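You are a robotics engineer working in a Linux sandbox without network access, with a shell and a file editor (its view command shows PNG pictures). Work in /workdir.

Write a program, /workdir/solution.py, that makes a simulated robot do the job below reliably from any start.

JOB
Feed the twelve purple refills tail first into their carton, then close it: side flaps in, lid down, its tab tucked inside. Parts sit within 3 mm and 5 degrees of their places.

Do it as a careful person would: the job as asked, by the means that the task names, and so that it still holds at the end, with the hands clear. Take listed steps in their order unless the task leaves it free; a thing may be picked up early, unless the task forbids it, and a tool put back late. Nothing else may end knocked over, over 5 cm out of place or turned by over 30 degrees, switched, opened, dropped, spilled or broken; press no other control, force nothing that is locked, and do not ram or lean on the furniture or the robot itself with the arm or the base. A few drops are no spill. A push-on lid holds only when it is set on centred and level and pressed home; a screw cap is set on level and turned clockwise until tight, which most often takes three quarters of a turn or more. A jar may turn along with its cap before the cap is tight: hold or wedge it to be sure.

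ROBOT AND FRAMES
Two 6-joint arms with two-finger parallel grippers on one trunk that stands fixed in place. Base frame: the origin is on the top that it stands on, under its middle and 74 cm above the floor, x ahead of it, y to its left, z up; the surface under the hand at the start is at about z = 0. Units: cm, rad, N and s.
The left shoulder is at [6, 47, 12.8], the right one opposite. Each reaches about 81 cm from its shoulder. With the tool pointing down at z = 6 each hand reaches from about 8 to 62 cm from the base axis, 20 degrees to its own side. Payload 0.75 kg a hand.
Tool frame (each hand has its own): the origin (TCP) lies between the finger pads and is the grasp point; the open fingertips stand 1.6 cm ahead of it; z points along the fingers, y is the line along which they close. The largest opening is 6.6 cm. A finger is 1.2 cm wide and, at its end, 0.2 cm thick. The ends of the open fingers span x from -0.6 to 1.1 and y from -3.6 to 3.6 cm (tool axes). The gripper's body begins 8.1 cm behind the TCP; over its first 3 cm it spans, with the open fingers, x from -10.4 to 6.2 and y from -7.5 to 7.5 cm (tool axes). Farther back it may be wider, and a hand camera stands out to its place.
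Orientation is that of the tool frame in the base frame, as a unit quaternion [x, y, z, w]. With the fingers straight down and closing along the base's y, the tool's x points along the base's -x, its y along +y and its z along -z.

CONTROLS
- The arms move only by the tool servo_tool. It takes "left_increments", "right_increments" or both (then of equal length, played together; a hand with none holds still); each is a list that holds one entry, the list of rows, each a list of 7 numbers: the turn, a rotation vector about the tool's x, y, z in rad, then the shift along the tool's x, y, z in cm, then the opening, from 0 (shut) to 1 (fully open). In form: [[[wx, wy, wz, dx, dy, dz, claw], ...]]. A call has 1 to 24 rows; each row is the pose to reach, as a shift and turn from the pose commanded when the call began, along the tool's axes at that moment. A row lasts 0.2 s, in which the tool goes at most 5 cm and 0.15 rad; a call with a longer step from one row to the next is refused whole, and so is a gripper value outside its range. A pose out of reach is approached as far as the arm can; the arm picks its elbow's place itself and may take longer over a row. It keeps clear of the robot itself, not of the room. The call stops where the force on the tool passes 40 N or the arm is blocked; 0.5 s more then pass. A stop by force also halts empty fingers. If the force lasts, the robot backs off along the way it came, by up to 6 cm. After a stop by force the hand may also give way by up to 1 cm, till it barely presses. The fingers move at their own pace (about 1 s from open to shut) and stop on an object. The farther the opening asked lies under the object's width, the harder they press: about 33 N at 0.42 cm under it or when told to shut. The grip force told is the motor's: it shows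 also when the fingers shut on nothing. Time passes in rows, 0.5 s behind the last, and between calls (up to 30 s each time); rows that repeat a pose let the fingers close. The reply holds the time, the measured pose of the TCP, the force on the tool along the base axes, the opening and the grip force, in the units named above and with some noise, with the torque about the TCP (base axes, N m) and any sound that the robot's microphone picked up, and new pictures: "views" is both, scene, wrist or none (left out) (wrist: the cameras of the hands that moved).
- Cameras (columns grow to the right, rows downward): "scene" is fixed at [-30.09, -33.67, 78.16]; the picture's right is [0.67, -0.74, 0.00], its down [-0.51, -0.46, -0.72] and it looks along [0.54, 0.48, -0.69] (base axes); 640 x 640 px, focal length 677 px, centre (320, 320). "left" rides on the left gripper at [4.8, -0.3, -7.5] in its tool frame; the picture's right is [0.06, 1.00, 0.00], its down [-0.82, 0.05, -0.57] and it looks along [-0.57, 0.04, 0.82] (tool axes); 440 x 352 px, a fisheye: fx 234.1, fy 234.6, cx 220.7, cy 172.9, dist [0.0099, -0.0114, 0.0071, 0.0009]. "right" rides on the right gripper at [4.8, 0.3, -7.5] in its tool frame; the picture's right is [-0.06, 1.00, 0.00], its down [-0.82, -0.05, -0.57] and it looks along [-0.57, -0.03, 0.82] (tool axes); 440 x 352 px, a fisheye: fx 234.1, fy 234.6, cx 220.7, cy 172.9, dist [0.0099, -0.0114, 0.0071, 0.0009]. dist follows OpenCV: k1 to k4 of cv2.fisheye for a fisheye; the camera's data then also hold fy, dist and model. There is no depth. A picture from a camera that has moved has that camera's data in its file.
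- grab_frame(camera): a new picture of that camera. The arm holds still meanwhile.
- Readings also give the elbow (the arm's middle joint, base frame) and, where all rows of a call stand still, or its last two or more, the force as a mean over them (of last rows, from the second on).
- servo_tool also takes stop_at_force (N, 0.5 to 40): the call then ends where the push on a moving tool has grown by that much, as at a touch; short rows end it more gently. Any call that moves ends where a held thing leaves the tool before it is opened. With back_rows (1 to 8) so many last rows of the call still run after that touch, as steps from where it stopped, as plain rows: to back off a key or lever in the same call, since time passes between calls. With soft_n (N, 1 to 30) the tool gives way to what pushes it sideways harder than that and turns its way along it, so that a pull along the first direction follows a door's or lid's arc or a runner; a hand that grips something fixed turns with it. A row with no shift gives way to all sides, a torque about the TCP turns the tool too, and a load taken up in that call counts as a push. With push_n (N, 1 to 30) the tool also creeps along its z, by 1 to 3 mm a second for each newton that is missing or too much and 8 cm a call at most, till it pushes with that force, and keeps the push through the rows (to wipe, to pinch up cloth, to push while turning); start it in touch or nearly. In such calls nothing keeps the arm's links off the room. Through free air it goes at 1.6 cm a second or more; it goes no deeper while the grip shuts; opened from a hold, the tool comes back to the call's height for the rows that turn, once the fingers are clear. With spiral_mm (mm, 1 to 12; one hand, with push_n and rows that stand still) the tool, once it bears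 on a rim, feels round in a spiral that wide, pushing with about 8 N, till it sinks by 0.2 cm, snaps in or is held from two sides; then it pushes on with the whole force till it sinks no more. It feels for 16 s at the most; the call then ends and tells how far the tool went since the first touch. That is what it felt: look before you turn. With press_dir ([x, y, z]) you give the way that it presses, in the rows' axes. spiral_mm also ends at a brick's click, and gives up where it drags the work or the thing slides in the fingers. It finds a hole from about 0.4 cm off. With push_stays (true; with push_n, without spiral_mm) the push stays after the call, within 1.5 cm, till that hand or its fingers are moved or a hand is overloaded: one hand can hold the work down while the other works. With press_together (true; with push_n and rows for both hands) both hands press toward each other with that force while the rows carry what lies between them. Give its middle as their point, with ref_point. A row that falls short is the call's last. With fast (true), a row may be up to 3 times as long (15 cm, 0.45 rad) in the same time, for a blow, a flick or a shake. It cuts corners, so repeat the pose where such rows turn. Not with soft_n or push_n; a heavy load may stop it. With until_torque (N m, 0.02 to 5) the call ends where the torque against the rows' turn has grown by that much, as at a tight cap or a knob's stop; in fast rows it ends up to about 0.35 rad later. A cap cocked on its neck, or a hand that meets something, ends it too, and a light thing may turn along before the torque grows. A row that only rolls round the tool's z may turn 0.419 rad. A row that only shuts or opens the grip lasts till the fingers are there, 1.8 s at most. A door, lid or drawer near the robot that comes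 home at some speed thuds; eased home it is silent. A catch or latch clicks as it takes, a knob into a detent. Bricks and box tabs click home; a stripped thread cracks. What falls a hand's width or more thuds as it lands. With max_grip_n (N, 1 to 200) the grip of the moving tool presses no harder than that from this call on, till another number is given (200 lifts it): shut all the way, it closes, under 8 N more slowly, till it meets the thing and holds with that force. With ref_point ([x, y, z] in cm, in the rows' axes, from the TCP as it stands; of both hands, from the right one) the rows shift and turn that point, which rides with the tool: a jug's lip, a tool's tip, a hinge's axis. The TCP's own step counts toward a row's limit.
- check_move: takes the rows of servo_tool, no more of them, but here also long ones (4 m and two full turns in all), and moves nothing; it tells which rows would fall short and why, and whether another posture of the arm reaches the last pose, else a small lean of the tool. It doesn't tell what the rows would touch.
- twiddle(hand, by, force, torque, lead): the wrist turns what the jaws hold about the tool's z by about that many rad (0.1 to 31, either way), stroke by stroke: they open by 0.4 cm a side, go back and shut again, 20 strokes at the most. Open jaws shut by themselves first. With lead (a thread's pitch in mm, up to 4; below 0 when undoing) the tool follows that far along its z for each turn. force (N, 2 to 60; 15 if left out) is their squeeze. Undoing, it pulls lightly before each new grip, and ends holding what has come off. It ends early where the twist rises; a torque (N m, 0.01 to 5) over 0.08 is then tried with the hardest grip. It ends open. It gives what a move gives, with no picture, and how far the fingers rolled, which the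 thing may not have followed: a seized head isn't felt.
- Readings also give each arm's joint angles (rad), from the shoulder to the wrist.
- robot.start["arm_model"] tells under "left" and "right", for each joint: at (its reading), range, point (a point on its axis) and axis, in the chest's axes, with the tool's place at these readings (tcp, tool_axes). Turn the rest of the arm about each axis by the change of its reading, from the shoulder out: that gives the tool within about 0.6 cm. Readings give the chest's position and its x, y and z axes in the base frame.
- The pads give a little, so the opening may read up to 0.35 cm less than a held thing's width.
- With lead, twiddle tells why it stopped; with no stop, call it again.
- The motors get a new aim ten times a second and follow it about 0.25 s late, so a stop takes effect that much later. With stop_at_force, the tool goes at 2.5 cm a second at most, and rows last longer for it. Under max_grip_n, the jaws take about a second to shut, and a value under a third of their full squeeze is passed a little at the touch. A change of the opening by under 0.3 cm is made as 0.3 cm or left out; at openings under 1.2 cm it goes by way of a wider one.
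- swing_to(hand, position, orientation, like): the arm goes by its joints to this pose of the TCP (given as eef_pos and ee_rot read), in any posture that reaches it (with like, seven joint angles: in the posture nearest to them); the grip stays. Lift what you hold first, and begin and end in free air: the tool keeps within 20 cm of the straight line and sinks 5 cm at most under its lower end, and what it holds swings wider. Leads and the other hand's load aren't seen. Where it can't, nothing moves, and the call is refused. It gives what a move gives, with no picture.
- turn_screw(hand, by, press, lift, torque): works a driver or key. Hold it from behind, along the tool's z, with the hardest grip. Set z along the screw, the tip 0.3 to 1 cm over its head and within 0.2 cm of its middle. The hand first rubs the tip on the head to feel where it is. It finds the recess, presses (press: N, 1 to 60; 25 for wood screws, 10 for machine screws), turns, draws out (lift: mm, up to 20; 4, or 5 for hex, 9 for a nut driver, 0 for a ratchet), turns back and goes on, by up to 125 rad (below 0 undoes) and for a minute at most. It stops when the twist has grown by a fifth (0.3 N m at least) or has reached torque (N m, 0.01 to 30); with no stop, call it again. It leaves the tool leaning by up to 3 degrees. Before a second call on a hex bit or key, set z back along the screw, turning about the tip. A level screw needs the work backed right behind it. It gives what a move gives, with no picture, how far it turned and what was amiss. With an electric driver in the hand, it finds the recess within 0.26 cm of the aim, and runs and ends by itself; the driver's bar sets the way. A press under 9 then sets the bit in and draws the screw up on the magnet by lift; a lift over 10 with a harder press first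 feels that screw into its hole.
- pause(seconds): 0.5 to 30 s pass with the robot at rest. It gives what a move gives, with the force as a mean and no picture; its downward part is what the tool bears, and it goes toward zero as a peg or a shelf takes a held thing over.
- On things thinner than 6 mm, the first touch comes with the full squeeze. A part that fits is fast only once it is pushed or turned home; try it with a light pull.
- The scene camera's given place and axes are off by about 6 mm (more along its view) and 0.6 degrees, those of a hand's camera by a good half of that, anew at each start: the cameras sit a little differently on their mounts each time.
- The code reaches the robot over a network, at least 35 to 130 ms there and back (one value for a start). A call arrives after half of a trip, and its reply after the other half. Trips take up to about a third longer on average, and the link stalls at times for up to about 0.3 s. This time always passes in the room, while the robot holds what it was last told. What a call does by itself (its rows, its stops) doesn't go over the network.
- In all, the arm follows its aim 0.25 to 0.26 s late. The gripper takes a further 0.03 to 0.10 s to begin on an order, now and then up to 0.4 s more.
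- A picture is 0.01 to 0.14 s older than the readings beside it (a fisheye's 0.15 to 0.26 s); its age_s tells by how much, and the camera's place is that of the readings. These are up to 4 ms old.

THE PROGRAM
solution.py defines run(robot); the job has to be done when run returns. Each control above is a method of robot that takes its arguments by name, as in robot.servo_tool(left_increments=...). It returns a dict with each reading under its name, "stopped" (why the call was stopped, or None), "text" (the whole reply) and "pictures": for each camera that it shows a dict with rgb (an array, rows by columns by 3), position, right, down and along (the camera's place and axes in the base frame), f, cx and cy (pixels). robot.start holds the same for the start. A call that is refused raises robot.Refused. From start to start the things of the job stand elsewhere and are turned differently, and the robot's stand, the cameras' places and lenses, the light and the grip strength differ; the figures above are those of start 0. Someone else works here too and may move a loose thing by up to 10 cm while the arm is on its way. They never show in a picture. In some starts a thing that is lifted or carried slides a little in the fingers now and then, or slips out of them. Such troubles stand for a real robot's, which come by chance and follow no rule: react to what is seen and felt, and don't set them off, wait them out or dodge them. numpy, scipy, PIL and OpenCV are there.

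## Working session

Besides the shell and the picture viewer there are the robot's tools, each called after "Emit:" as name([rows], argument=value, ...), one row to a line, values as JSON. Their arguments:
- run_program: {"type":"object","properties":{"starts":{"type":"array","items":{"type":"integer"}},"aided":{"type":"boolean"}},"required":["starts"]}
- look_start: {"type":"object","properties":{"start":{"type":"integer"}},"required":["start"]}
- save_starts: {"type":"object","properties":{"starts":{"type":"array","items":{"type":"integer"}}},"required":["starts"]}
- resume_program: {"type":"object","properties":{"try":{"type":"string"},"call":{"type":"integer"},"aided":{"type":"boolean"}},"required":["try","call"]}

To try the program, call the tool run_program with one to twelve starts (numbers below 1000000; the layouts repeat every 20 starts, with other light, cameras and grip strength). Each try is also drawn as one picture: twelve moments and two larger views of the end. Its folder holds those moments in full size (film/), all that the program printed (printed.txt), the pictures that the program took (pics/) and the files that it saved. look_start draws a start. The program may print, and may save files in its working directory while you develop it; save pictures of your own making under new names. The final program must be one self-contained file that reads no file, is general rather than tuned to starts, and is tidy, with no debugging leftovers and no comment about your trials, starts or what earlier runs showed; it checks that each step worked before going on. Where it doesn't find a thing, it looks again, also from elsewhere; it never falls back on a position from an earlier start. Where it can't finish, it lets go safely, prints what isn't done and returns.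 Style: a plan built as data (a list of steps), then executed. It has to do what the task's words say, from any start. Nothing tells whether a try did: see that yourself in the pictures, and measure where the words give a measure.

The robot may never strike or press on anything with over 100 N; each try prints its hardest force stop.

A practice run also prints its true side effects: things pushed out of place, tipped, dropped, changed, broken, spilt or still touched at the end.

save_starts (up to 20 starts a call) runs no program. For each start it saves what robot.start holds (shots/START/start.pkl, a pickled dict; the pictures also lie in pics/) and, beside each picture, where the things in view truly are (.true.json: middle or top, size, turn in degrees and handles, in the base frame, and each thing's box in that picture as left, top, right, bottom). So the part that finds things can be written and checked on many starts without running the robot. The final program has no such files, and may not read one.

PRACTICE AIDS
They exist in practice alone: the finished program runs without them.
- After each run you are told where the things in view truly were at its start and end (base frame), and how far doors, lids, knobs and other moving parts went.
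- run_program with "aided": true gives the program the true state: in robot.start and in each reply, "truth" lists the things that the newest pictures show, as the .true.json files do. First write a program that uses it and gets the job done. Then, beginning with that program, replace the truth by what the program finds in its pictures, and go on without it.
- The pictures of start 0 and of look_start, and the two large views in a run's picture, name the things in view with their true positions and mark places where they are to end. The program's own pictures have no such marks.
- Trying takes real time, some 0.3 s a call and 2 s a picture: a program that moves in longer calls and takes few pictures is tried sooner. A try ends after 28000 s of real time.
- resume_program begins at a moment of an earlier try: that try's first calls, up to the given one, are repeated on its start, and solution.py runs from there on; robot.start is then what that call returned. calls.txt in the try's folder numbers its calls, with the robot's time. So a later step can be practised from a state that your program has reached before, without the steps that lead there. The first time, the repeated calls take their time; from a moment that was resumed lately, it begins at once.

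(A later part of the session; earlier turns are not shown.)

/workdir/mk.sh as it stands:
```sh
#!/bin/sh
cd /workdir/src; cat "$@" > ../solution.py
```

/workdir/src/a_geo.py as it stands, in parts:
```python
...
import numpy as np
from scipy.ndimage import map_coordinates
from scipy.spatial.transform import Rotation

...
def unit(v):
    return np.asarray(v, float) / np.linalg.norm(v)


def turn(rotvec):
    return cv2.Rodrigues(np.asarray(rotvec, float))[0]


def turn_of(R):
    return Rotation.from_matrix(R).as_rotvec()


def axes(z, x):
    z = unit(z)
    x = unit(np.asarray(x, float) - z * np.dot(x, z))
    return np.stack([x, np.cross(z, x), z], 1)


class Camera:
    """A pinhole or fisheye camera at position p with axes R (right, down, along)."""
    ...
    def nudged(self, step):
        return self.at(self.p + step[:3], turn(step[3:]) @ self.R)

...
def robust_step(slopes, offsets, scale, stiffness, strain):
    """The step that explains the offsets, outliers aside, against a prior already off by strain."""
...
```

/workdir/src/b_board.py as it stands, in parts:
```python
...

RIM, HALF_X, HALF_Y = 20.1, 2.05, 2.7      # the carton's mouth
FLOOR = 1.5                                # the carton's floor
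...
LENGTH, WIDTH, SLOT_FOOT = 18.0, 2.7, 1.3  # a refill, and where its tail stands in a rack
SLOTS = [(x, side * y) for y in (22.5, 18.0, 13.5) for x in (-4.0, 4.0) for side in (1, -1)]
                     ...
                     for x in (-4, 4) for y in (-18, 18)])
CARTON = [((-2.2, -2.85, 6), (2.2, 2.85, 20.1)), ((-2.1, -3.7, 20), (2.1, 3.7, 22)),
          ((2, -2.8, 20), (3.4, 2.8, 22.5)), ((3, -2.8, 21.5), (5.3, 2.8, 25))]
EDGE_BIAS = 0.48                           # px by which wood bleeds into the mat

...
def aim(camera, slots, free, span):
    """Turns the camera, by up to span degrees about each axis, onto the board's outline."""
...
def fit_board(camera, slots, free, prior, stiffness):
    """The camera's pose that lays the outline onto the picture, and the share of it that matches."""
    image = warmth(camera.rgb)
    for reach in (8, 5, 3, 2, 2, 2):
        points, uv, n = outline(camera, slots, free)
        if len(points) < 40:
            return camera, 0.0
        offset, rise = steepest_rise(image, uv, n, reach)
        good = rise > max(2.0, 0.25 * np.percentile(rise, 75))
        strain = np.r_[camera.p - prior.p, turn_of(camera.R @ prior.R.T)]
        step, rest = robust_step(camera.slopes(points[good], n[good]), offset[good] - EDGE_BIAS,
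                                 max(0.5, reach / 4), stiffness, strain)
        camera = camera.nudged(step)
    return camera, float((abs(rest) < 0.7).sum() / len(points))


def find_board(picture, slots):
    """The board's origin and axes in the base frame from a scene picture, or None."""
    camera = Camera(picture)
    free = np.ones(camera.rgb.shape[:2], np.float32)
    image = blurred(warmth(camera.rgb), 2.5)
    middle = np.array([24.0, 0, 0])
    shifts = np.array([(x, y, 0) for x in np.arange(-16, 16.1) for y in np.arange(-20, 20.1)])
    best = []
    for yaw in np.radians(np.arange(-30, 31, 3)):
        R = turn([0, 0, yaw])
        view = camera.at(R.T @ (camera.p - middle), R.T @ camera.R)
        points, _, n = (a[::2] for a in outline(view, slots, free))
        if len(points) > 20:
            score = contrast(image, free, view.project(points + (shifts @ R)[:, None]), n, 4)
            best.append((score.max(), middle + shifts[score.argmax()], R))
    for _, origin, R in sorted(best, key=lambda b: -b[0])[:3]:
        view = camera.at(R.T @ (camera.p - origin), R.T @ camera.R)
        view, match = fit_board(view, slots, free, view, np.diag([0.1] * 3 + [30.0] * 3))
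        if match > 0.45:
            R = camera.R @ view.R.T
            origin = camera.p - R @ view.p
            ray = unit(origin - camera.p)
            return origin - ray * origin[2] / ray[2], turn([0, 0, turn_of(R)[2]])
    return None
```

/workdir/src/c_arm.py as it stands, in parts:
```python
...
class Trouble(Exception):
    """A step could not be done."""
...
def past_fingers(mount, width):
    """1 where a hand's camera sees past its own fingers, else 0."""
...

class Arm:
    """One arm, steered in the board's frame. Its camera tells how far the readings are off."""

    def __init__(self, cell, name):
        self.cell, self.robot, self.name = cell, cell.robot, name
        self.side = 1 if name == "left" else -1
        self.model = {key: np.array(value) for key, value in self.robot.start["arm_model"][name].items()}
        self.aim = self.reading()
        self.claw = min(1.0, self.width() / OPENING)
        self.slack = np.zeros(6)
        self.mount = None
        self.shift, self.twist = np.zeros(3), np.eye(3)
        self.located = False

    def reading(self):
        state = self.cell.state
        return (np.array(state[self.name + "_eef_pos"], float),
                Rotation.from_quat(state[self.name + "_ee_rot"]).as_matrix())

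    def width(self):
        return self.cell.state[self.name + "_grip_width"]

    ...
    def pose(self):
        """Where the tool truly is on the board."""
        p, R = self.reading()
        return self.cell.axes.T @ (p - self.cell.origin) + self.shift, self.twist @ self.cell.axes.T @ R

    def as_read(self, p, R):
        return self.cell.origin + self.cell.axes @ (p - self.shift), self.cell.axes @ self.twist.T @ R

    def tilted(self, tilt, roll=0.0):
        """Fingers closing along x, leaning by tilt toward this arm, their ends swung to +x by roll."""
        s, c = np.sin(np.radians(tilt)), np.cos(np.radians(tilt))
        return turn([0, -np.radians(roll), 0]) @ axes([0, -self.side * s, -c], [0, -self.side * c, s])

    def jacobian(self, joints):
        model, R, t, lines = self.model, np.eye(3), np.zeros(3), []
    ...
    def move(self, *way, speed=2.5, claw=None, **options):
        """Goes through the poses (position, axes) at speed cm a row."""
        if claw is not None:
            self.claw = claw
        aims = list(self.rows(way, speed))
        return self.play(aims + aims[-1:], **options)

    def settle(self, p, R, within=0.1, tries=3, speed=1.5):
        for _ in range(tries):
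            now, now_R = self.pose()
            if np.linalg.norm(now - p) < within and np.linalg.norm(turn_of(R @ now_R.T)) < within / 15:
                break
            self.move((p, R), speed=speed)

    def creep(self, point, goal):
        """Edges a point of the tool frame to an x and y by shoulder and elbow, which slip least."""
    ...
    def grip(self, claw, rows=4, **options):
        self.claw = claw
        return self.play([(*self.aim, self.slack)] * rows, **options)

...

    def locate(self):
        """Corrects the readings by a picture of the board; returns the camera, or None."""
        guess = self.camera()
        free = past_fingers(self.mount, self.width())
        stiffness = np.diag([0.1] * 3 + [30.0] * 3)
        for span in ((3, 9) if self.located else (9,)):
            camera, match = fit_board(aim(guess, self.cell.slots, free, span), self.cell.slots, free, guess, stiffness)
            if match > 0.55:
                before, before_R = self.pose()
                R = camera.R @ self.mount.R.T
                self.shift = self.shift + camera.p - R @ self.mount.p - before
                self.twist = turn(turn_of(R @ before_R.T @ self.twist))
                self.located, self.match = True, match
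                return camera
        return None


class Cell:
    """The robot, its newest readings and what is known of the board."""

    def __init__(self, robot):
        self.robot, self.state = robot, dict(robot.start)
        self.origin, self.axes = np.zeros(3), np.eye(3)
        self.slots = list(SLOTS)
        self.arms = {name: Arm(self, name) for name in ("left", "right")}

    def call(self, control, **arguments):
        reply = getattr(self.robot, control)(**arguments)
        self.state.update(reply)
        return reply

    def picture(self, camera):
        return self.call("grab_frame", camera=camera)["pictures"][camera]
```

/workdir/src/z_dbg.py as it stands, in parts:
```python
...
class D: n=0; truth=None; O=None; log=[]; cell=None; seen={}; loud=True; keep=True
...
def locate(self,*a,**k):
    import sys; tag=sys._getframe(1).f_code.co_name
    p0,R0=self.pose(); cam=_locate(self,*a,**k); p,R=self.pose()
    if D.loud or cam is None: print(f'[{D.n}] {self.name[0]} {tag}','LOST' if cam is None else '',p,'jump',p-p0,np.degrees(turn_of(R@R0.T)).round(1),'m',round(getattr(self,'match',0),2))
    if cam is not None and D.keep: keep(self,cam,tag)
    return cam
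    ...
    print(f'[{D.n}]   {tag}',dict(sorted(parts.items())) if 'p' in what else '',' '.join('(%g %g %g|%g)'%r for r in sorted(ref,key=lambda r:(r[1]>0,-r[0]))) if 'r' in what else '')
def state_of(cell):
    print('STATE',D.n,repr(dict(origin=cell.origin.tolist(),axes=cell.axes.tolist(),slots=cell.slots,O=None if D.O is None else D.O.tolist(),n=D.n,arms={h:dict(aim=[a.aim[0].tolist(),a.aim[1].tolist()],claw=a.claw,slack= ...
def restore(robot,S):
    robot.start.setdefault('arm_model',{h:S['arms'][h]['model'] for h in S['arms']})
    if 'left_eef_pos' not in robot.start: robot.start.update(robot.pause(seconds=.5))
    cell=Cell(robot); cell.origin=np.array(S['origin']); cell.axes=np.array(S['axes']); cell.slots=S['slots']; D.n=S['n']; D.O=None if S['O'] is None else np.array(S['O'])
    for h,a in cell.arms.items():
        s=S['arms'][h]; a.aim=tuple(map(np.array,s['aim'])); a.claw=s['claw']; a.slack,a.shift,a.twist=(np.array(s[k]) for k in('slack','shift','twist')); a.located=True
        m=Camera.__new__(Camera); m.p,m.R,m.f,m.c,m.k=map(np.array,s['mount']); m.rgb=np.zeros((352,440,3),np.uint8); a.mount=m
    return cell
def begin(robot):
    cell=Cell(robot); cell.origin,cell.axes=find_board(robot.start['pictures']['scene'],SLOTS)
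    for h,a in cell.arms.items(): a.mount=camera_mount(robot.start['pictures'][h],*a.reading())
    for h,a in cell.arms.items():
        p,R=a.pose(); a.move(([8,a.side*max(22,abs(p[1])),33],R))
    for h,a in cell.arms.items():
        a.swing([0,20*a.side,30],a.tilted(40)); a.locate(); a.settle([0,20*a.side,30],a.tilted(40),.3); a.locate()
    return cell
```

```bash
cd /workdir && grep -l 'sheet' *.py; tail -n +1 $(grep -l 'sheet' *.py) | cut -c1-240 | head -90
```

```text
t1.py
t14.py
t15.py
==> t1.py <==
import sys; sys.path.insert(0,'dev')
from base import *
np.set_printoptions(precision=2,suppress=True,linewidth=150)
d=pickle.load(open('shots/7/start.pkl','rb'))
c=Cam(d['pictures']['scene'])
def px(x,y): return np.array([300+x*.35,140+y*.35])
print('sheet bottom',c.on_z(px(5,485),0),c.on_z(px(540,800),0))
for z in (18,20,22,24,26): print(z,c.on_z(px(160,60),z))
d=pickle.load(open('shots/0/start.pkl','rb'))
K=Kin(d['arm_model']['left'],np.array(d['chest position']))
print(K.fk(d['left_joint angles']))
for up in (0,1):
  for tilt in (0,15,25,35,45,60,75,90):
    t=np.radians(tilt); z=[0,-np.sin(t),-np.cos(t)]; x=np.array([0,np.cos(t),-np.sin(t)])*(-1 if up else 1)
    R=frame(z,x); o=[]
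    for p in ([14.8,28,18],[22.8,9,18],[18.8,-4.5,40],[18.8,0.5,40],[18.8,-4.5,20]):
        best=min((K.ik(np.array(p),R,[1.3,0,0,1,0,1,j]) for j in ((2.8,-2.8) if up else (0,))),key=lambda a:a[1])
        o.append(f"{best[0][[0,1,3,4,5,6]]} {best[1]:.1f}")
    print(up,tilt,*o,sep='\n    ')

==> t14.py <==
exec(open('lib.py').read())
from scipy.optimize import least_squares
fs=sorted(glob.glob('runs/010_start1/pics/*_right.png'))[1:]
def flat(f,res=.001):
    c=pic(f); c=c.at(np.zeros(3),np.eye(3))
    return ortho(c,[0,0,1],[-1,0,0],[0,-1,0],(-.35,.5),(-.35,1.2),res)
ims=[flat(f) for f in fs]
# register each to the panel-4 picture on the carton body and frame
ref=ims[4]; g=lambda i: cv2.GaussianBlur(cv2.cvtColor(i,cv2.COLOR_RGB2GRAY).astype(np.float32),(0,0),2)
cv2.imwrite('v/b.png',np.hstack([ims[i] for i in (2,4,7)])[...,::-1])
pickle.dump(ims,open('v/sheet.pkl','wb'))

==> t15.py <==
exec(open('lib.py').read())
ims=pickle.load(open('v/sheet.pkl','rb'))
def dlt(P,uv):
    A=[]
    for X,(u,v) in zip(P,uv):
        X=np.r_[X,1]; A+=[np.r_[X,0*X,-u*X],np.r_[0*X,X,-v*X]]
    return np.linalg.svd(np.array(A))[2][-1].reshape(3,4)
def pr(M,P):
    q=np.concatenate([P,np.ones_like(P[...,:1])],-1)@M.T; return q[...,:2]/q[...,2:]
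a,b=2.1,2.75
P=np.array([(-a,b,0),(-a,-b,0),(a,-b,0),(a,b,0),(-a,b,-18.7),(-a,-b,-18.7),(a,-b,-18.7)])
uv=(np.array([(1309,277),(1421,308),(1476,254),(1370,225),(1339,698),(1456,721),(1516,654)])-[1122,0])/.66
M=dlt(P,uv/500); M[:2]*=500; print(pr(M,P)-uv)
xs=np.arange(3,-3,-.008); ys=np.arange(3.4,-3.4,-.008)
out=[]
for z in (0,-.6):
    G=np.stack(np.broadcast_arrays(xs[:,None],ys[None,:],z),-1); q=pr(M,G).astype(np.float32)
    im=cv2.remap(ims[7],q[...,0],q[...,1],cv2.INTER_CUBIC); im=np.clip((im.astype(float)-40)*2.2,0,255).astype(np.uint8)
    for x in np.arange(-2.5,2.6,.5):
        r=int((3-x)/.008); cv2.line(im,(0,r),(25,r),(255,255,0),1); cv2.putText(im,'%g'%x,(28,r+4),0,.45,(255,255,0),1)
    out.append(im)
grid(out,2)
```

View /workdir/v/b.png

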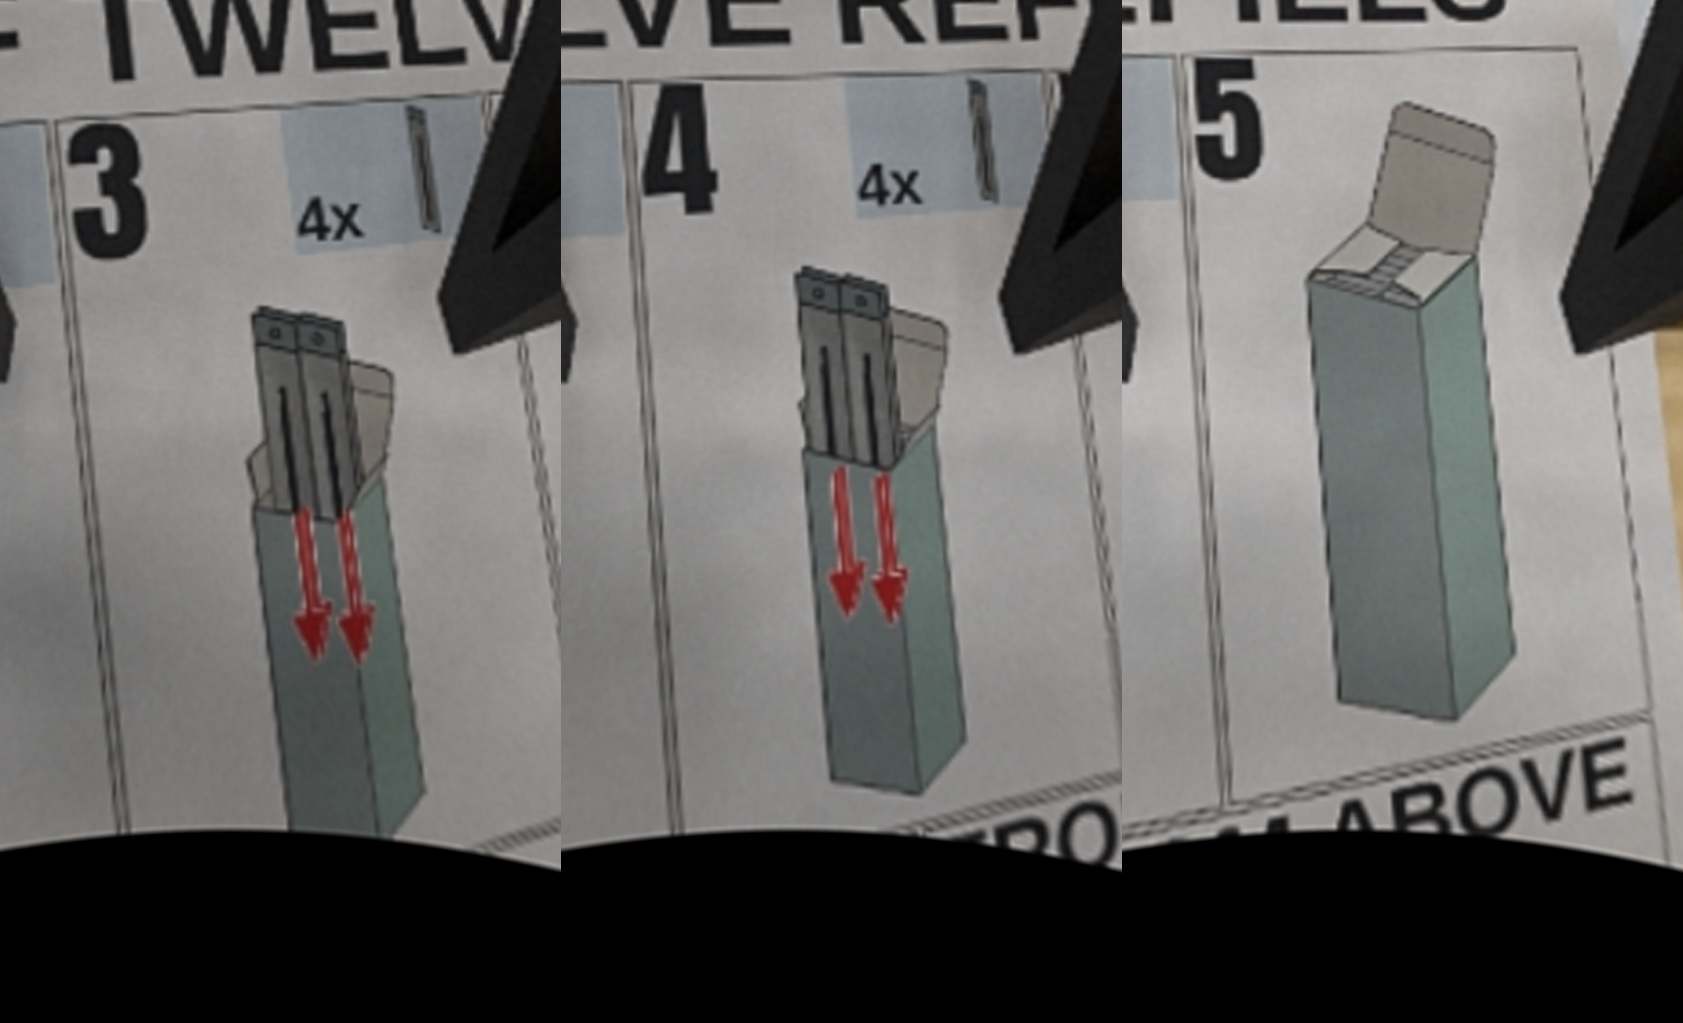

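```bash
cd /workdir && sed -i 's/^a,b=2.1,2.75/a,b=2.35,2.7/' t15.py && python3 t15.py && cat runs/010_start1/solution.py | tail -22 | cut -c1-200
```

```text
[[ 0.65  0.83]
 [-1.16 -0.93]
 [ 0.95  0.89]
 [-0.44 -0.78]
 [-0.21 -0.03]
 [ 0.77  0.16]
 [-0.55 -0.13]]
        r=s.took(s.r.grab_frame(camera=cam)); pic=r['pictures'][cam]
        if name: pickle.dump({'pic':pic,'last':{k:v for k,v in s.last.items() if k not in('pictures',)},'cmd':dict(s.cmd),'truth':s.truth},open(f'{name}.pkl','wb'))
        return pic
    def say(s,h,tag=''):
        p,R=s.read(h); pc,Rc=s.cmd[h]
        print(f'[{s.n}] t={s.last["clock"]} {tag} {h} p',p,'off',p-pc,'roff',np.degrees(logR(R@Rc.T)),'F',s.last[h+'_wrist_force'],'w',s.last[h+'_grip_width'],s.last[h+'_gripper_force'],'q',s.last[h+'
def tilted(h,deg):
    sg=1 if h=='left' else -1; t=np.radians(deg)
    return frame([0,-sg*np.sin(t),-np.cos(t)],[0,-sg*np.cos(t),np.sin(t)])
def cam_pose(h,at,look,down):
    """tool pose that puts the hand camera at `at` looking at `look` with picture-down near `down`"""
    sg=1 if h=='left' else -1
    Rc=Rot.from_matrix(np.array([[.06*sg,1,0],[-.82,.05*sg,-.57],[-.57,.035*sg,.82]]).T).as_matrix()
    z=unit(np.subtract(look,at)); x=unit(np.cross(down,z)); C=np.stack([x,np.cross(z,x),z],1)
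    R=C@Rc.T; return np.array(at,float)-R@np.array([4.8,-.3*sg,-7.5]),R
def run(robot):
    b=Bot(robot)
    r=b.go('left',[27,26,33])
    for y in (1.5,-6.5,-14.5):
        for d in (0,.3,.6):
            p,R=cam_pose('right',[39.2,y+d,24.5+d/2],[50,y,20.5],[0,0,1]); b.go('right',p,R,hold=3); b.shot('right')
    b.go('right',[28,-22,34],frame([0,0,-1],[-1,0,0]))
```

View /workdir/v/a.png

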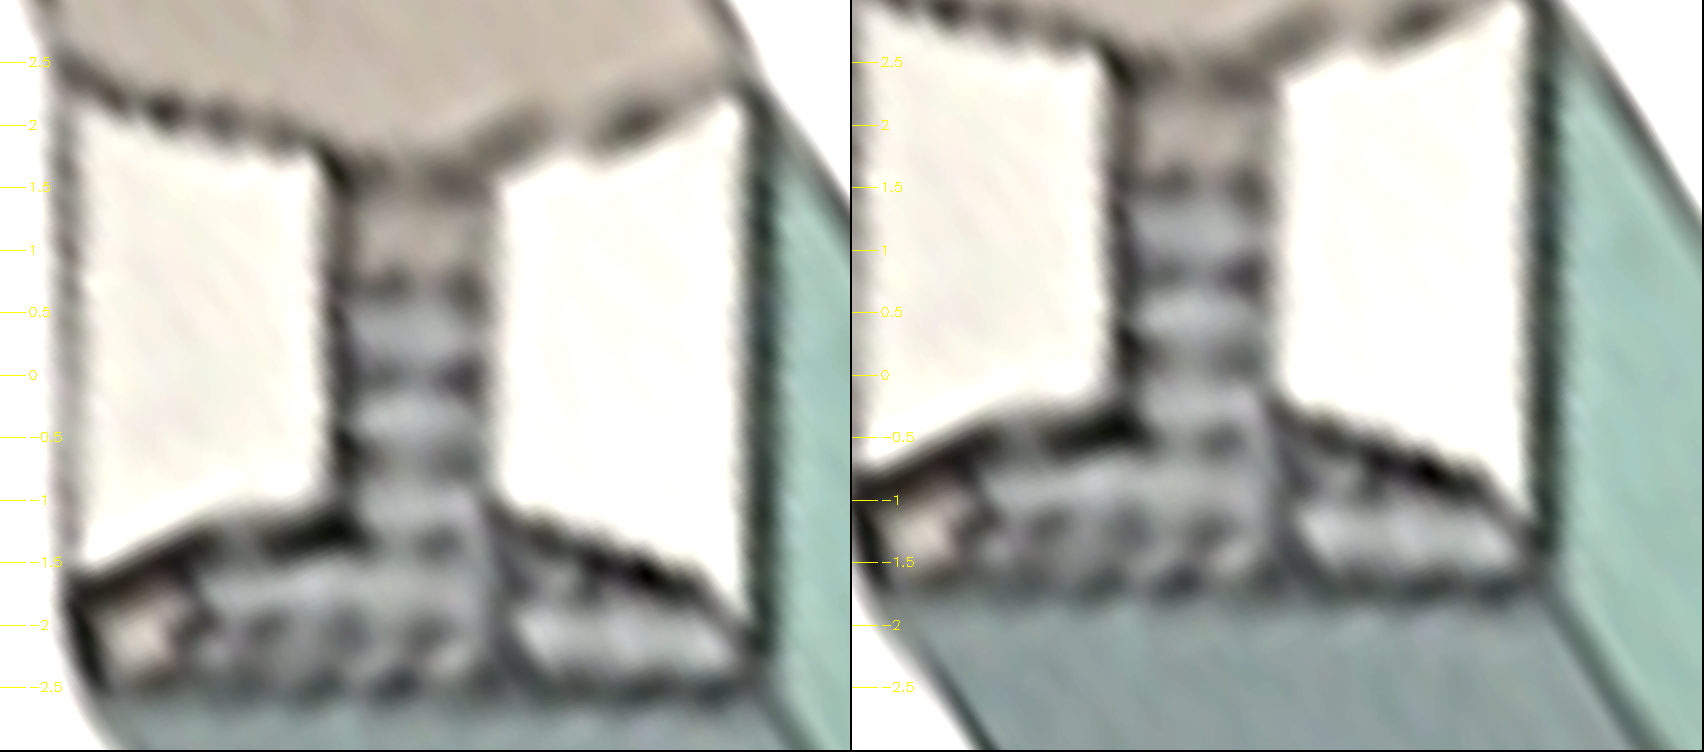

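```bash
cd /workdir && cp -r src src_old1 && python3 - <<'E'
s=open('src/a_geo.py').read()
s=s.replace("from scipy.ndimage import map_coordinates\n","from scipy.linalg import block_diag\nfrom scipy.ndimage import map_coordinates\nfrom scipy.spatial.distance import cdist\n")
open('src/a_geo.py','w').write(s)

s=open('src/b_board.py').read()
s=s.replace("RIM, HALF_X, HALF_Y = 20.1, 2.05, 2.7      # the carton's mouth","RIM, HALF_X, HALF_Y = 20.1, 2.27, 2.63     # the carton's mouth")
s=s.replace("CARTON = [((-2.2, -2.85, 6), (2.2, 2.85, 20.1)), ((-2.1, -3.7, 20), (2.1, 3.7, 22)),","CARTON = [((-2.5, -2.85, 6), (2.5, 2.85, 20.2)), ((-2.1, -3.7, 20), (2.3, 3.7, 22)),")
s=s.replace('''    """The camera's pose that lays the outline onto the picture, and the share of it that matches."""''','''    """The camera laid onto the outline, the share of it that matches, and how firmly it holds."""''')
s=s.replace("            return camera, 0.0\n","            return camera, 0.0, None\n")
s=s.replace('''        step, rest = robust_step(camera.slopes(points[good], n[good]), offset[good] - EDGE_BIAS,
                                 max(0.5, reach / 4), stiffness, strain)
        camera = camera.nudged(step)
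    return camera, float((abs(rest) < 0.7).sum() / len(points))''','''        slopes = camera.slopes(points[good], n[good])
        step, rest = robust_step(slopes, offset[good] - EDGE_BIAS, max(0.5, reach / 4), stiffness, strain)
        camera = camera.nudged(step)
    slopes = slopes[abs(rest) < 0.7]
    return camera, len(slopes) / len(points), slopes.T @ slopes''')
s=s.replace("view, match = fit_board(","view, match, _ = fit_board(")
open('src/b_board.py','w').write(s)

s=open('src/c_arm.py').read()
s=s.replace('''class Arm:
''','''class Offsets:
    """How far a hand truly is from its readings (a shift and a turn, base frame).

    This is a smooth function of the hand's pose, learnt from all its pictures as a Gaussian
    process. The board may drift meanwhile; its age counts how far it may have done so.
    """

    SPREAD = np.diag(np.array([1.2, 1.2, 1.2, 0.05, 0.05, 0.05]) ** 2)
    DRIFT = np.diag(np.array([0.01, 0.01, 0, 0, 0, 0.0002]) ** 2)

    def __init__(self):
        self.seen, self.firmness, self.pull = np.zeros((0, 13)), [], []
        self.weights, self.gain = np.zeros(0), np.zeros((0, 0))

    @staticmethod
    def key(p, R, age):
        return np.r_[p / 40, R.ravel() / 1.8, age][None]

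    def kernel(self, a, b):
        d = cdist(a[:, :12], b[:, :12])
        smooth = 1 + np.exp(-d * d / 2) + 0.003 * np.exp(-3 * d)
        return np.kron(smooth, self.SPREAD) + np.kron(np.minimum.outer(a[:, 12], b[:, 12]), self.DRIFT)

    def mean(self, key):
        return self.kernel(key, self.seen) @ self.weights

    def doubt(self, key):
        k = self.kernel(key, self.seen)
        return self.kernel(key, key) - k @ self.gain @ k.T

    def learn(self, key, offset, firmness):
        """Takes in the offset that a picture gave when weighed against what was known."""
        self.pull.append(firmness @ offset + np.linalg.solve(self.doubt(key), offset - self.mean(key)))
        self.firmness.append(firmness)
        self.seen = np.vstack([self.seen, key])
        firm = block_diag(*self.firmness)
        inverse = np.linalg.inv(np.eye(len(firm)) + firm @ self.kernel(self.seen, self.seen))
        self.weights, self.gain = inverse @ np.concatenate(self.pull), inverse @ firm


class Arm:
''')
s=s.replace('''        self.shift, self.twist = np.zeros(3), np.eye(3)
        self.located = False
''','''        self.offsets = Offsets()
''')
s=s.replace('''        p, R = self.reading()
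        return self.cell.axes.T @ (p - self.cell.origin) + self.shift, self.twist @ self.cell.axes.T @ R

    def as_read(self, p, R):
        return self.cell.origin + self.cell.axes @ (p - self.shift), self.cell.axes @ self.twist.T @ R
''','''        p, R = self.reading()
        offset = self.offsets.mean(Offsets.key(p, R, self.cell.age))
        return self.cell.axes.T @ (p + offset[:3] - self.cell.origin), self.cell.axes.T @ turn(offset[3:]) @ R

    def as_read(self, p, R):
        """What the readings are where the tool truly is at this pose on the board."""
        true = read = self.cell.origin + self.cell.axes @ p, self.cell.axes @ R
        for _ in range(3):
            offset = self.offsets.mean(Offsets.key(*read, self.cell.age))
            read = true[0] - offset[:3], turn(-offset[3:]) @ true[1]
        return read
''')
i=s.index("    def locate(self):"); j=s.index("class Cell:")
s=s[:i]+'''    def locate(self):
        """Corrects the readings by a picture of the board; returns the camera, or None."""
        cell, guess = self.cell, self.camera()
        p, R = self.reading()
        key, free = Offsets.key(p, R, cell.age), past_fingers(self.mount, self.width())
        to_nudge = np.kron(np.eye(2), cell.axes.T)
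        to_nudge[:3, 3:] = cell.axes.T @ np.cross(np.eye(3), R @ self.mount.p).T
        doubt = to_nudge @ self.offsets.doubt(key) @ to_nudge.T
        span = min(9, int(np.degrees(3 * np.sqrt(doubt.diagonal()[3:].max()))))
        start = aim(guess, cell.slots, free, span) if span > 1 else guess
        camera, match, firmness = fit_board(start, cell.slots, free, guess, EDGE_NOISE ** 2 * np.linalg.inv(doubt))
        self.match = match
        if match < 0.6:
            return None
        true_R = cell.axes @ camera.R @ self.mount.R.T
        offset = np.r_[cell.origin + cell.axes @ camera.p - true_R @ self.mount.p - p, turn_of(true_R @ R.T)]
        self.offsets.learn(key, offset, to_nudge.T @ firmness @ to_nudge / EDGE_NOISE ** 2)
        cell.age += 1
        return camera


'''+s[j:]
s=s.replace("        self.slots = list(SLOTS)\n","        self.slots, self.age = list(SLOTS), 0\n")
open('src/c_arm.py','w').write(s)

s=open('src/b_board.py').read()
s=s.replace("EDGE_BIAS = 0.48 ","EDGE_NOISE = 1.5                           # px, allowing for errors that neighbours share\nEDGE_BIAS = 0.48 ")
open('src/b_board.py','w').write(s)

s=open('src/z_dbg.py').read()
i=s.index("def state_of"); j=s.index("def begin")
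s=s[:i]+'''def state_of(cell):
    import zlib,base64
    d=dict(cell={k:v for k,v in cell.__dict__.items() if k not in('robot','state','arms')},O=D.O,n=D.n,arms={h:dict({k:v for k,v in a.__dict__.items() if k not in('cell','robot','mount','offsets')},
        mount={k:v for k,v in a.mount.__dict__.items() if k!='rgb'},offsets=(a.offsets.seen,a.offsets.firmness,a.offsets.pull)) for h,a in cell.arms.items()})
    print('STATE',D.n,repr(base64.b85encode(zlib.compress(pickle.dumps(d)))),file=open(f'state_{D.n}.txt','w'))
def restore(robot,S):
    import zlib,base64
    S=pickle.loads(zlib.decompress(base64.b85decode(S)))
    robot.start.setdefault('arm_model',{h:S['arms'][h]['model'] for h in S['arms']})
    if 'left_eef_pos' not in robot.start: robot.start.update(robot.pause(seconds=.5))
    cell=Cell(robot); cell.__dict__.update(S['cell']); D.n=S['n']; D.O=S['O']
    for h,a in cell.arms.items():
        s=dict(S['arms'][h]); m=Camera.__new__(Camera); m.__dict__.update(s.pop('mount')); m.rgb=np.zeros((352,440,3),np.uint8); a.mount=m
        o=a.offsets; o.seen,o.firmness,o.pull=s.pop('offsets'); a.__dict__.update(s)
        firm=block_diag(*o.firmness); inv=np.linalg.inv(np.eye(len(firm))+firm@o.kernel(o.seen,o.seen)); o.weights,o.gain=inv@np.concatenate(o.pull),inv@firm
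    return cell
'''+s[j:]
s=s.replace("    if D.loud or cam is None: print(f'[{D.n}] {self.name[0]} {tag}','LOST' if cam is None else '',p,'jump',p-p0,np.degrees(turn_of(R@R0.T)).round(1),'m',round(getattr(self,'match',0),2))",
"    msg=(f'[{D.n}] {self.name[0]} {tag}','LOST' if cam is None else '',p,'jump',p-p0,np.degrees(turn_of(R@R0.T)).round(1),'m',round(getattr(self,'match',0),2))\n    print(*msg,file=open('locate.txt','a'))\n    if D.loud or cam is None: print(*msg)")
open('src/z_dbg.py','w').write(s)
E
cat > src/e23.py <<'E'
def run(robot):
    D.loud=False; D.keep=False
    cell=begin(robot); L,Rr=cell.arms.values()
    for a in (L,Rr): a.move(([0,25*a.side,29],a.tilted(40)))
    for a in (L,Rr):
        R=a.tilted(40); a.move(([0,10*a.side,29],R),([-1,-a.side,27],R)); must(a); a.move(([-1,-a.side,38.5],R)); must(a)
        a.move(([0,25*a.side,29],R))
    try: fill(cell)
    except Trouble as e: print('TROUBLE',e)
    cell.picture('scene'); inside()
    state_of(cell)
def must(a):
    if a.locate() is None: raise Trouble('lost')
def inside(**k):
    T=[(*(t['centre']-D.O),t['tilt']) for t in D.truth if 'refill' in t['name'] and 'carton' not in t['name'] and abs(t['centre'][1]-D.O[1])<4 and 'board' not in t['name']]
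    print(f'[{D.n}]',' '.join('(%.1f %.1f|%g)'%(t[0],t[1],t[3]) for t in sorted(T,key=lambda t:(t[1]>0,-t[0]))),**k)
def fill(cell):
    L,Rr=cell.arms.values(); log=open('log.txt','w')
    for i in range(12):
        a=L if i%4 in (0,3) else Rr; sg=a.side; R=a.tilted(40); k=i//2
        sx,sy=next(s for s in cell.slots if s[1]*sg>0)
        g=np.array([sx,sy+.6*sg,19.0])
        a.move(([sx,sy,26],R),(g+[0,0,3.3],R),claw=.4); must(a); a.settle(g+[0,0,3.3],R,.3,1)
        a.move((g,R),speed=1.2); a.settle(g,R,.15,2); must(a)
        a.grip(0,5); p,Rt=a.pose()
        if a.width()<.03: raise Trouble('missed')
        foot=Rt.T@(np.array([sx,sy,SLOT_FOOT])-p); foot[1]=0; up=Rt.T@[0,0,1.]; up[1]=0; up=unit(up)
        cell.slots.remove((sx,sy))
        def held(f,lean=0):
            Q=axes([np.sin(np.radians(lean)),0,np.cos(np.radians(lean))],[0,1,0])@axes(up,R.T@[0,1,0]).T
            return np.array(f,float)-Q@foot,Q
        def ends():
            p,Rt=a.pose(); return p+Rt@foot,p+Rt@(foot+18*up)
        def say(tag):
            cell.picture('scene'); f,h=ends(); c=(f+h)/2; t=min((np.array(t['centre'])-D.O for t in D.truth if 'refill' in t['name']),key=lambda v:np.linalg.norm(v-c),default=c*np.nan)
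            print(i,tag,f,h[:2],'t-p',(t-c).round(2),a.width(),'yaw %.1f'%np.degrees(np.arcsin(a.pose()[1][1,1]*np.sign(a.pose()[1][0,1]))),file=log)
            if not np.linalg.norm(t-c)<.5: print(i,tag,'OFF',(t-c).round(1),'w',a.width())
            if a.width()<.03: raise Trouble('dropped')
        def bring(goal,tol,n,speed,lean=0):
            for _ in range(n):
                f,h=ends()
                if (abs(f-goal)<tol).all() and (abs(h-f-[.314*lean,0,18])<[.2,.2,1]).all(): break
                a.move(held(goal,lean),speed=speed)
        a.move((p+[0,0,6],Rt),speed=1.2); say('lift')
        xf=1.35-.64*k-.22*(i%2); xe=np.clip(xf-.4,-1.75,0); y=-1.22*sg; ye=-1.15*sg
        a.move(held([sx,sy,21.8]))
        a.move(held([-3.8,6.5*sg,21.6]),held([-3.8,ye,21.6]))
        a.move(held([xe,ye,21.3]),speed=1); bring([xe,ye,20.9],[.15,.2,.6],6,1); say('over')
        a.move(held([xe,ye,18.3]),speed=.5)
        if ends()[0][2]>19.0: a.move(held(ends()[0]-[0,0,.8]),speed=.5)
        if ends()[0][2]>19.1: say('jam'); raise Trouble('jam')
        xl=max(xf-.4,-2.1); lean=1.8
        if not a.move(held([xe+.3*(xl-xe),-1.1*sg,14],.5),held([xl,-1.1*sg,8],1.3),held([xl,-1.1*sg,5.2],lean),speed=.8): raise Trouble('stop')
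        must(a)
        bring([max(xf-.25,-2.1),-1.1*sg,4.6 if i<4 else 4.1],[.25,.2,.3],3,.4,lean); say('near')
        a.creep(foot,[xf,y]); say('down')
        a.grip(.12,4); p,Rt=a.pose(); a.move((p+[0,0,2.5],Rt),speed=1); a.move(([.5,0,26],R),claw=.8); D.keep=True; must(a); D.keep=False; inside(file=log,flush=True)
        a.move(([0,25*sg,29],R) if i%2==0 or i==11 else ([0,12*sg,27],R))
E
./mk.sh a_geo.py b_board.py c_arm.py z_dbg.py e23.py; python3 -m py_compile solution.py
```

```text
(no output)
```

Emit:
run_program(starts=[0,7], aided=true)

```text
start 0: the program ran to its end; ended at 401 s after 319 calls; force stops 0; side effects: dozen refill is still touched; dozen refill does not stay where it was left; picture: runs/031_start0/film.png
truly, at the start (base frame, cm): purple ink refill middle [14.8, 14.0, 10.3], turned 180.0 degrees; purple ink refill middle [22.8, 14.0, 10.3], turned 180.0 degrees; purple ink refill middle [14.8, 18.5, 10.3], turned 180.0 degrees; purple ink refill middle [22.8, 18.5, 10.3], turned 180.0 degrees; purple ink refill middle [14.8, 23.0, 10.3], turned 180.0 degrees; purple ink refill middle [22.8, 23.0, 10.3], turned 180.0 degrees; purple ink refill middle [14.8, -13.0, 10.3], turned 180.0 degrees; purple ink refill middle [22.8, -13.0, 10.3], turned 180.0 degrees; purple ink refill middle [14.8, -17.5, 10.3], turned 180.0 degrees; purple ink refill middle [22.8, -17.5, 10.3], turned 180.0 degrees; purple ink refill middle [14.8, -22.0, 10.3], turned 180.0 degrees; purple ink refill middle [22.8, -22.0, 10.3], turned 180.0 degrees; purple ink carton tuck tab middle [23.4, 0.5, 24.1], turned to 12.0 degrees (shut 100.0, open 0.0); purple ink carton lid middle [22.0, 0.5, 21.7], turned to 122.0 degrees (shut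 0.0, open 150.0); purple ink carton right flap middle [19.0, -2.7, 21.0], turned to 118.0 degrees (shut 0.0, open 140.0); purple ink carton left flap middle [19.0, 3.6, 21.1], turned to 112.0 degrees (shut 0.0, open 140.0)
truly, at the end (base frame, cm): purple ink refill middle [18.0, -0.6, 10.5], turned -166.0 degrees; purple ink refill middle [22.8, 14.0, 10.3], turned -6.0 degrees; purple ink refill middle [19.3, -0.6, 10.5], turned -171.0 degrees; purple ink refill middle [18.5, -0.6, 10.5], turned -165.0 degrees; purple ink refill middle [20.6, -0.7, 10.5], turned -164.0 degrees; purple ink refill middle [19.8, -0.5, 10.5], turned -160.0 degrees; purple ink refill middle [16.7, 1.9, 28.7], turned -158.0 degrees; purple ink refill middle [22.8, -13.0, 10.3], turned -6.0 degrees; purple ink refill middle [19.0, 1.8, 10.5], turned -170.0 degrees; purple ink refill middle [18.6, 1.8, 10.5], turned -169.0 degrees; purple ink refill middle [20.4, 1.9, 10.5], turned -167.0 degrees; purple ink refill middle [19.9, 1.8, 10.5], turned -159.0 degrees; purple ink carton tuck tab middle [23.2, 0.7, 24.0], turned to 12.0 degrees (shut 100.0, open 0.0); purple ink carton lid middle [21.9, 0.7, 21.5], turned to 121.1 degrees (shut 0.0, open 150.0); purple ink carton left flap middle [18.8, 3.9, 20.8], turned to 121.8 degrees (shut 0.0, open 140.0); purple ink carton right flap middle [18.8, -2.6, 20.8], turned to 126.0 degrees (shut 0.0, open 140.0)
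truly, parts that move: purple ink carton tuck tab turns from 100 (shut) to 0 (open) degrees: 12 at the start, 12 to 12 on the way, 12 at the end; purple ink carton lid turns from 0 (shut) to 150 (open) degrees: 122 at the start, 121.1 to 123 on the way, 121.1 at the end; purple ink carton right flap turns from 0 (shut) to 140 (open) degrees: 118 at the start, 118 to 126 on the way, 126 at the end; purple ink carton left flap turns from 0 (shut) to 140 (open) degrees: 112 at the start, 112 to 121.8 on the way, 121.8 at the end
TROUBLE jam
[319] (1.8 -1.2|89) (1.0 -1.0|88) (0.5 -1.1|88) (-0.3 -1.1|87) (-0.8 -1.1|86) (1.6 1.4|88) (1.1 1.3|88) (0.2 1.3|87) (-0.2 1.3|87) (-2.1 1.4|89)

start 7: the program ran to its end; ended at 361 s after 284 calls; force stops 0; side effects: dozen refill is still touched; picture: runs/031_start7/film.png
truly, at the start (base frame, cm): purple ink refill middle [14.8, 9.0, 10.3], turned 180.0 degrees; purple ink refill middle [22.8, 9.0, 10.3], turned 180.0 degrees; purple ink refill middle [14.8, 13.5, 10.3], turned 180.0 degrees; purple ink refill middle [22.8, 13.5, 10.3], turned 180.0 degrees; purple ink refill middle [14.8, 18.0, 10.3], turned 180.0 degrees; purple ink refill middle [22.8, 18.0, 10.3], turned 180.0 degrees; purple ink refill middle [14.8, -18.0, 10.3], turned 180.0 degrees; purple ink refill middle [22.8, -18.0, 10.3], turned 180.0 degrees; purple ink refill middle [14.8, -22.5, 10.3], turned 180.0 degrees; purple ink refill middle [22.8, -22.5, 10.3], turned 180.0 degrees; purple ink refill middle [14.8, -27.0, 10.3], turned 180.0 degrees; purple ink refill middle [22.8, -27.0, 10.3], turned 180.0 degrees; purple ink carton tuck tab middle [23.4, -4.5, 24.1], turned to 12.0 degrees (shut 100.0, open 0.0);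 purple ink carton lid middle [22.0, -4.5, 21.7], turned to 122.0 degrees (shut 0.0, open 150.0); purple ink carton left flap middle [19.0, -1.4, 21.1], turned to 112.0 degrees (shut 0.0, open 140.0); purple ink refill carton middle [18.8, -4.5, 10.7], turned -90.0 degrees
truly, at the end (base frame, cm): purple ink refill middle [17.2, -6.2, 28.7], turned -93.0 degrees; purple ink refill middle [22.8, 9.0, 10.3], turned 29.0 degrees; purple ink refill middle [19.3, -5.9, 10.5], turned 146.0 degrees; purple ink refill middle [18.5, -5.9, 10.5], turned 159.0 degrees; purple ink refill middle [20.7, -5.9, 10.5], turned 136.0 degrees; purple ink refill middle [19.9, -5.9, 10.5], turned 153.0 degrees; purple ink refill middle [14.8, -18.0, 10.3], turned 29.0 degrees; purple ink refill middle [22.8, -18.0, 10.3], turned 29.0 degrees; purple ink refill middle [18.7, -3.6, 10.6], turned 151.0 degrees; purple ink refill middle [20.0, -3.5, 10.6], turned 138.0 degrees; purple ink carton tuck tab middle [23.4, -5.1, 24.0], turned to 12.0 degrees (shut 100.0, open 0.0); purple ink carton lid middle [22.0, -5.1, 21.6], turned to 122.9 degrees (shut 0.0, open 150.0); purple ink carton left flap middle [18.9, -2.0, 21.0], turned to 113.8 degrees (shut 0.0, open 140.0); purple ink carton right flap middle [18.9, -8.2, 20.8], turned to 119.5 degrees (shut 0.0, open 140.0); purple ink refill carton middle [18.8, -4.7, 10.6], turned -90.0 degrees; refill packing board middle [18.8, -4.5, 3.5], turned -90.0 degrees
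truly, parts that move: purple ink carton tuck tab turns from 100 (shut) to 0 (open) degrees: 12 at the start, 12 to 12 on the way, 12 at the end; purple ink carton lid turns from 0 (shut) to 150 (open) degrees: 122 at the start, 121.9 to 125.4 on the way, 122.9 at the end; purple ink carton left flap turns from 0 (shut) to 140 (open) degrees: 112 at the start, 112 to 113.8 on the way, 113.8 at the end; purple ink carton right flap turns from 0 (shut) to 140 (open) degrees: 118 at the start, 118 to 140 on the way, 119.5 at the end
TROUBLE jam
[284] (1.9 -1.4|88) (1.1 -1.4|88) (0.5 -1.4|87) (-0.3 -1.4|87) (-1.6 -1.7|90) (1.7 1.0|88) (1.2 1.0|88) (0.4 1.0|87) (-0.1 0.9|87)
```

```bash
cd /workdir; ls; ls src runs | head -100; wc -l src/*.py
```

```text
__pycache__
ba.pkl
ba.py
dev
dump.py
ik.py
lib.py
mk.sh
mont.py
obs.py
ov.py
pics
runs
shots
show.py
solution.py
src
src_old1
st.sh
start0
t1.py
t10.py
t11.py
t12.py
t13.py
t14.py
t15.py
t16.py
t17.py
t18.py
t19.py
t2.py
t20.py
t21.py
t22.py
t23.py
t3.py
t4.py
t5.py
t6.py
t7.py
t8.py
t9.py
v
runs:
002_start1
003_start0
004_start0
005_start0
006_start0
007_start0
008_start0
009_start0
009_start1
009_start3
010_start1
011_start0
012_start0
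013_start0
014_start0
014_start1
014_start2
015_start0
015_start1
016_start0
017_start0
018_start0
018_start5
019_start0
019_start6
020_start0
021_start0
021_start6
022_start0
022_start3
022_start7
023_start0
024_start0
025_start0
026_start0
027_start0
028_start0
029_start0
030_start0
031_start0
031_start7

src:
a_geo.py
b_board.py
c_arm.py
closure_ok.txt
e10.py
e11.py
e12.py
e13.py
e14.py
e15.py
e16.py
e17.py
e18.py
e19.py
e20.py
e21.py
e22.py
e23.py
e5.py
e7.py
e8.py
e9.py
s_state.py
y_close.py
z_dbg.py
  124 src/a_geo.py
  140 src/b_board.py
  263 src/c_arm.py
   54 src/e10.py
   17 src/e11.py
   42 src/e12.py
   19 src/e13.py
   58 src/e14.py
   59 src/e15.py
    9 src/e16.py
   17 src/e17.py
   18 src/e18.py
   12 src/e19.py
   16 src/e20.py
   15 src/e21.py
   19 src/e22.py
   58 src/e23.py
   45 src/e5.py
   29 src/e7.py
   34 src/e8.py
   19 src/e9.py
    1 src/s_state.py
   16 src/y_close.py
   66 src/z_dbg.py
 1150 total
```

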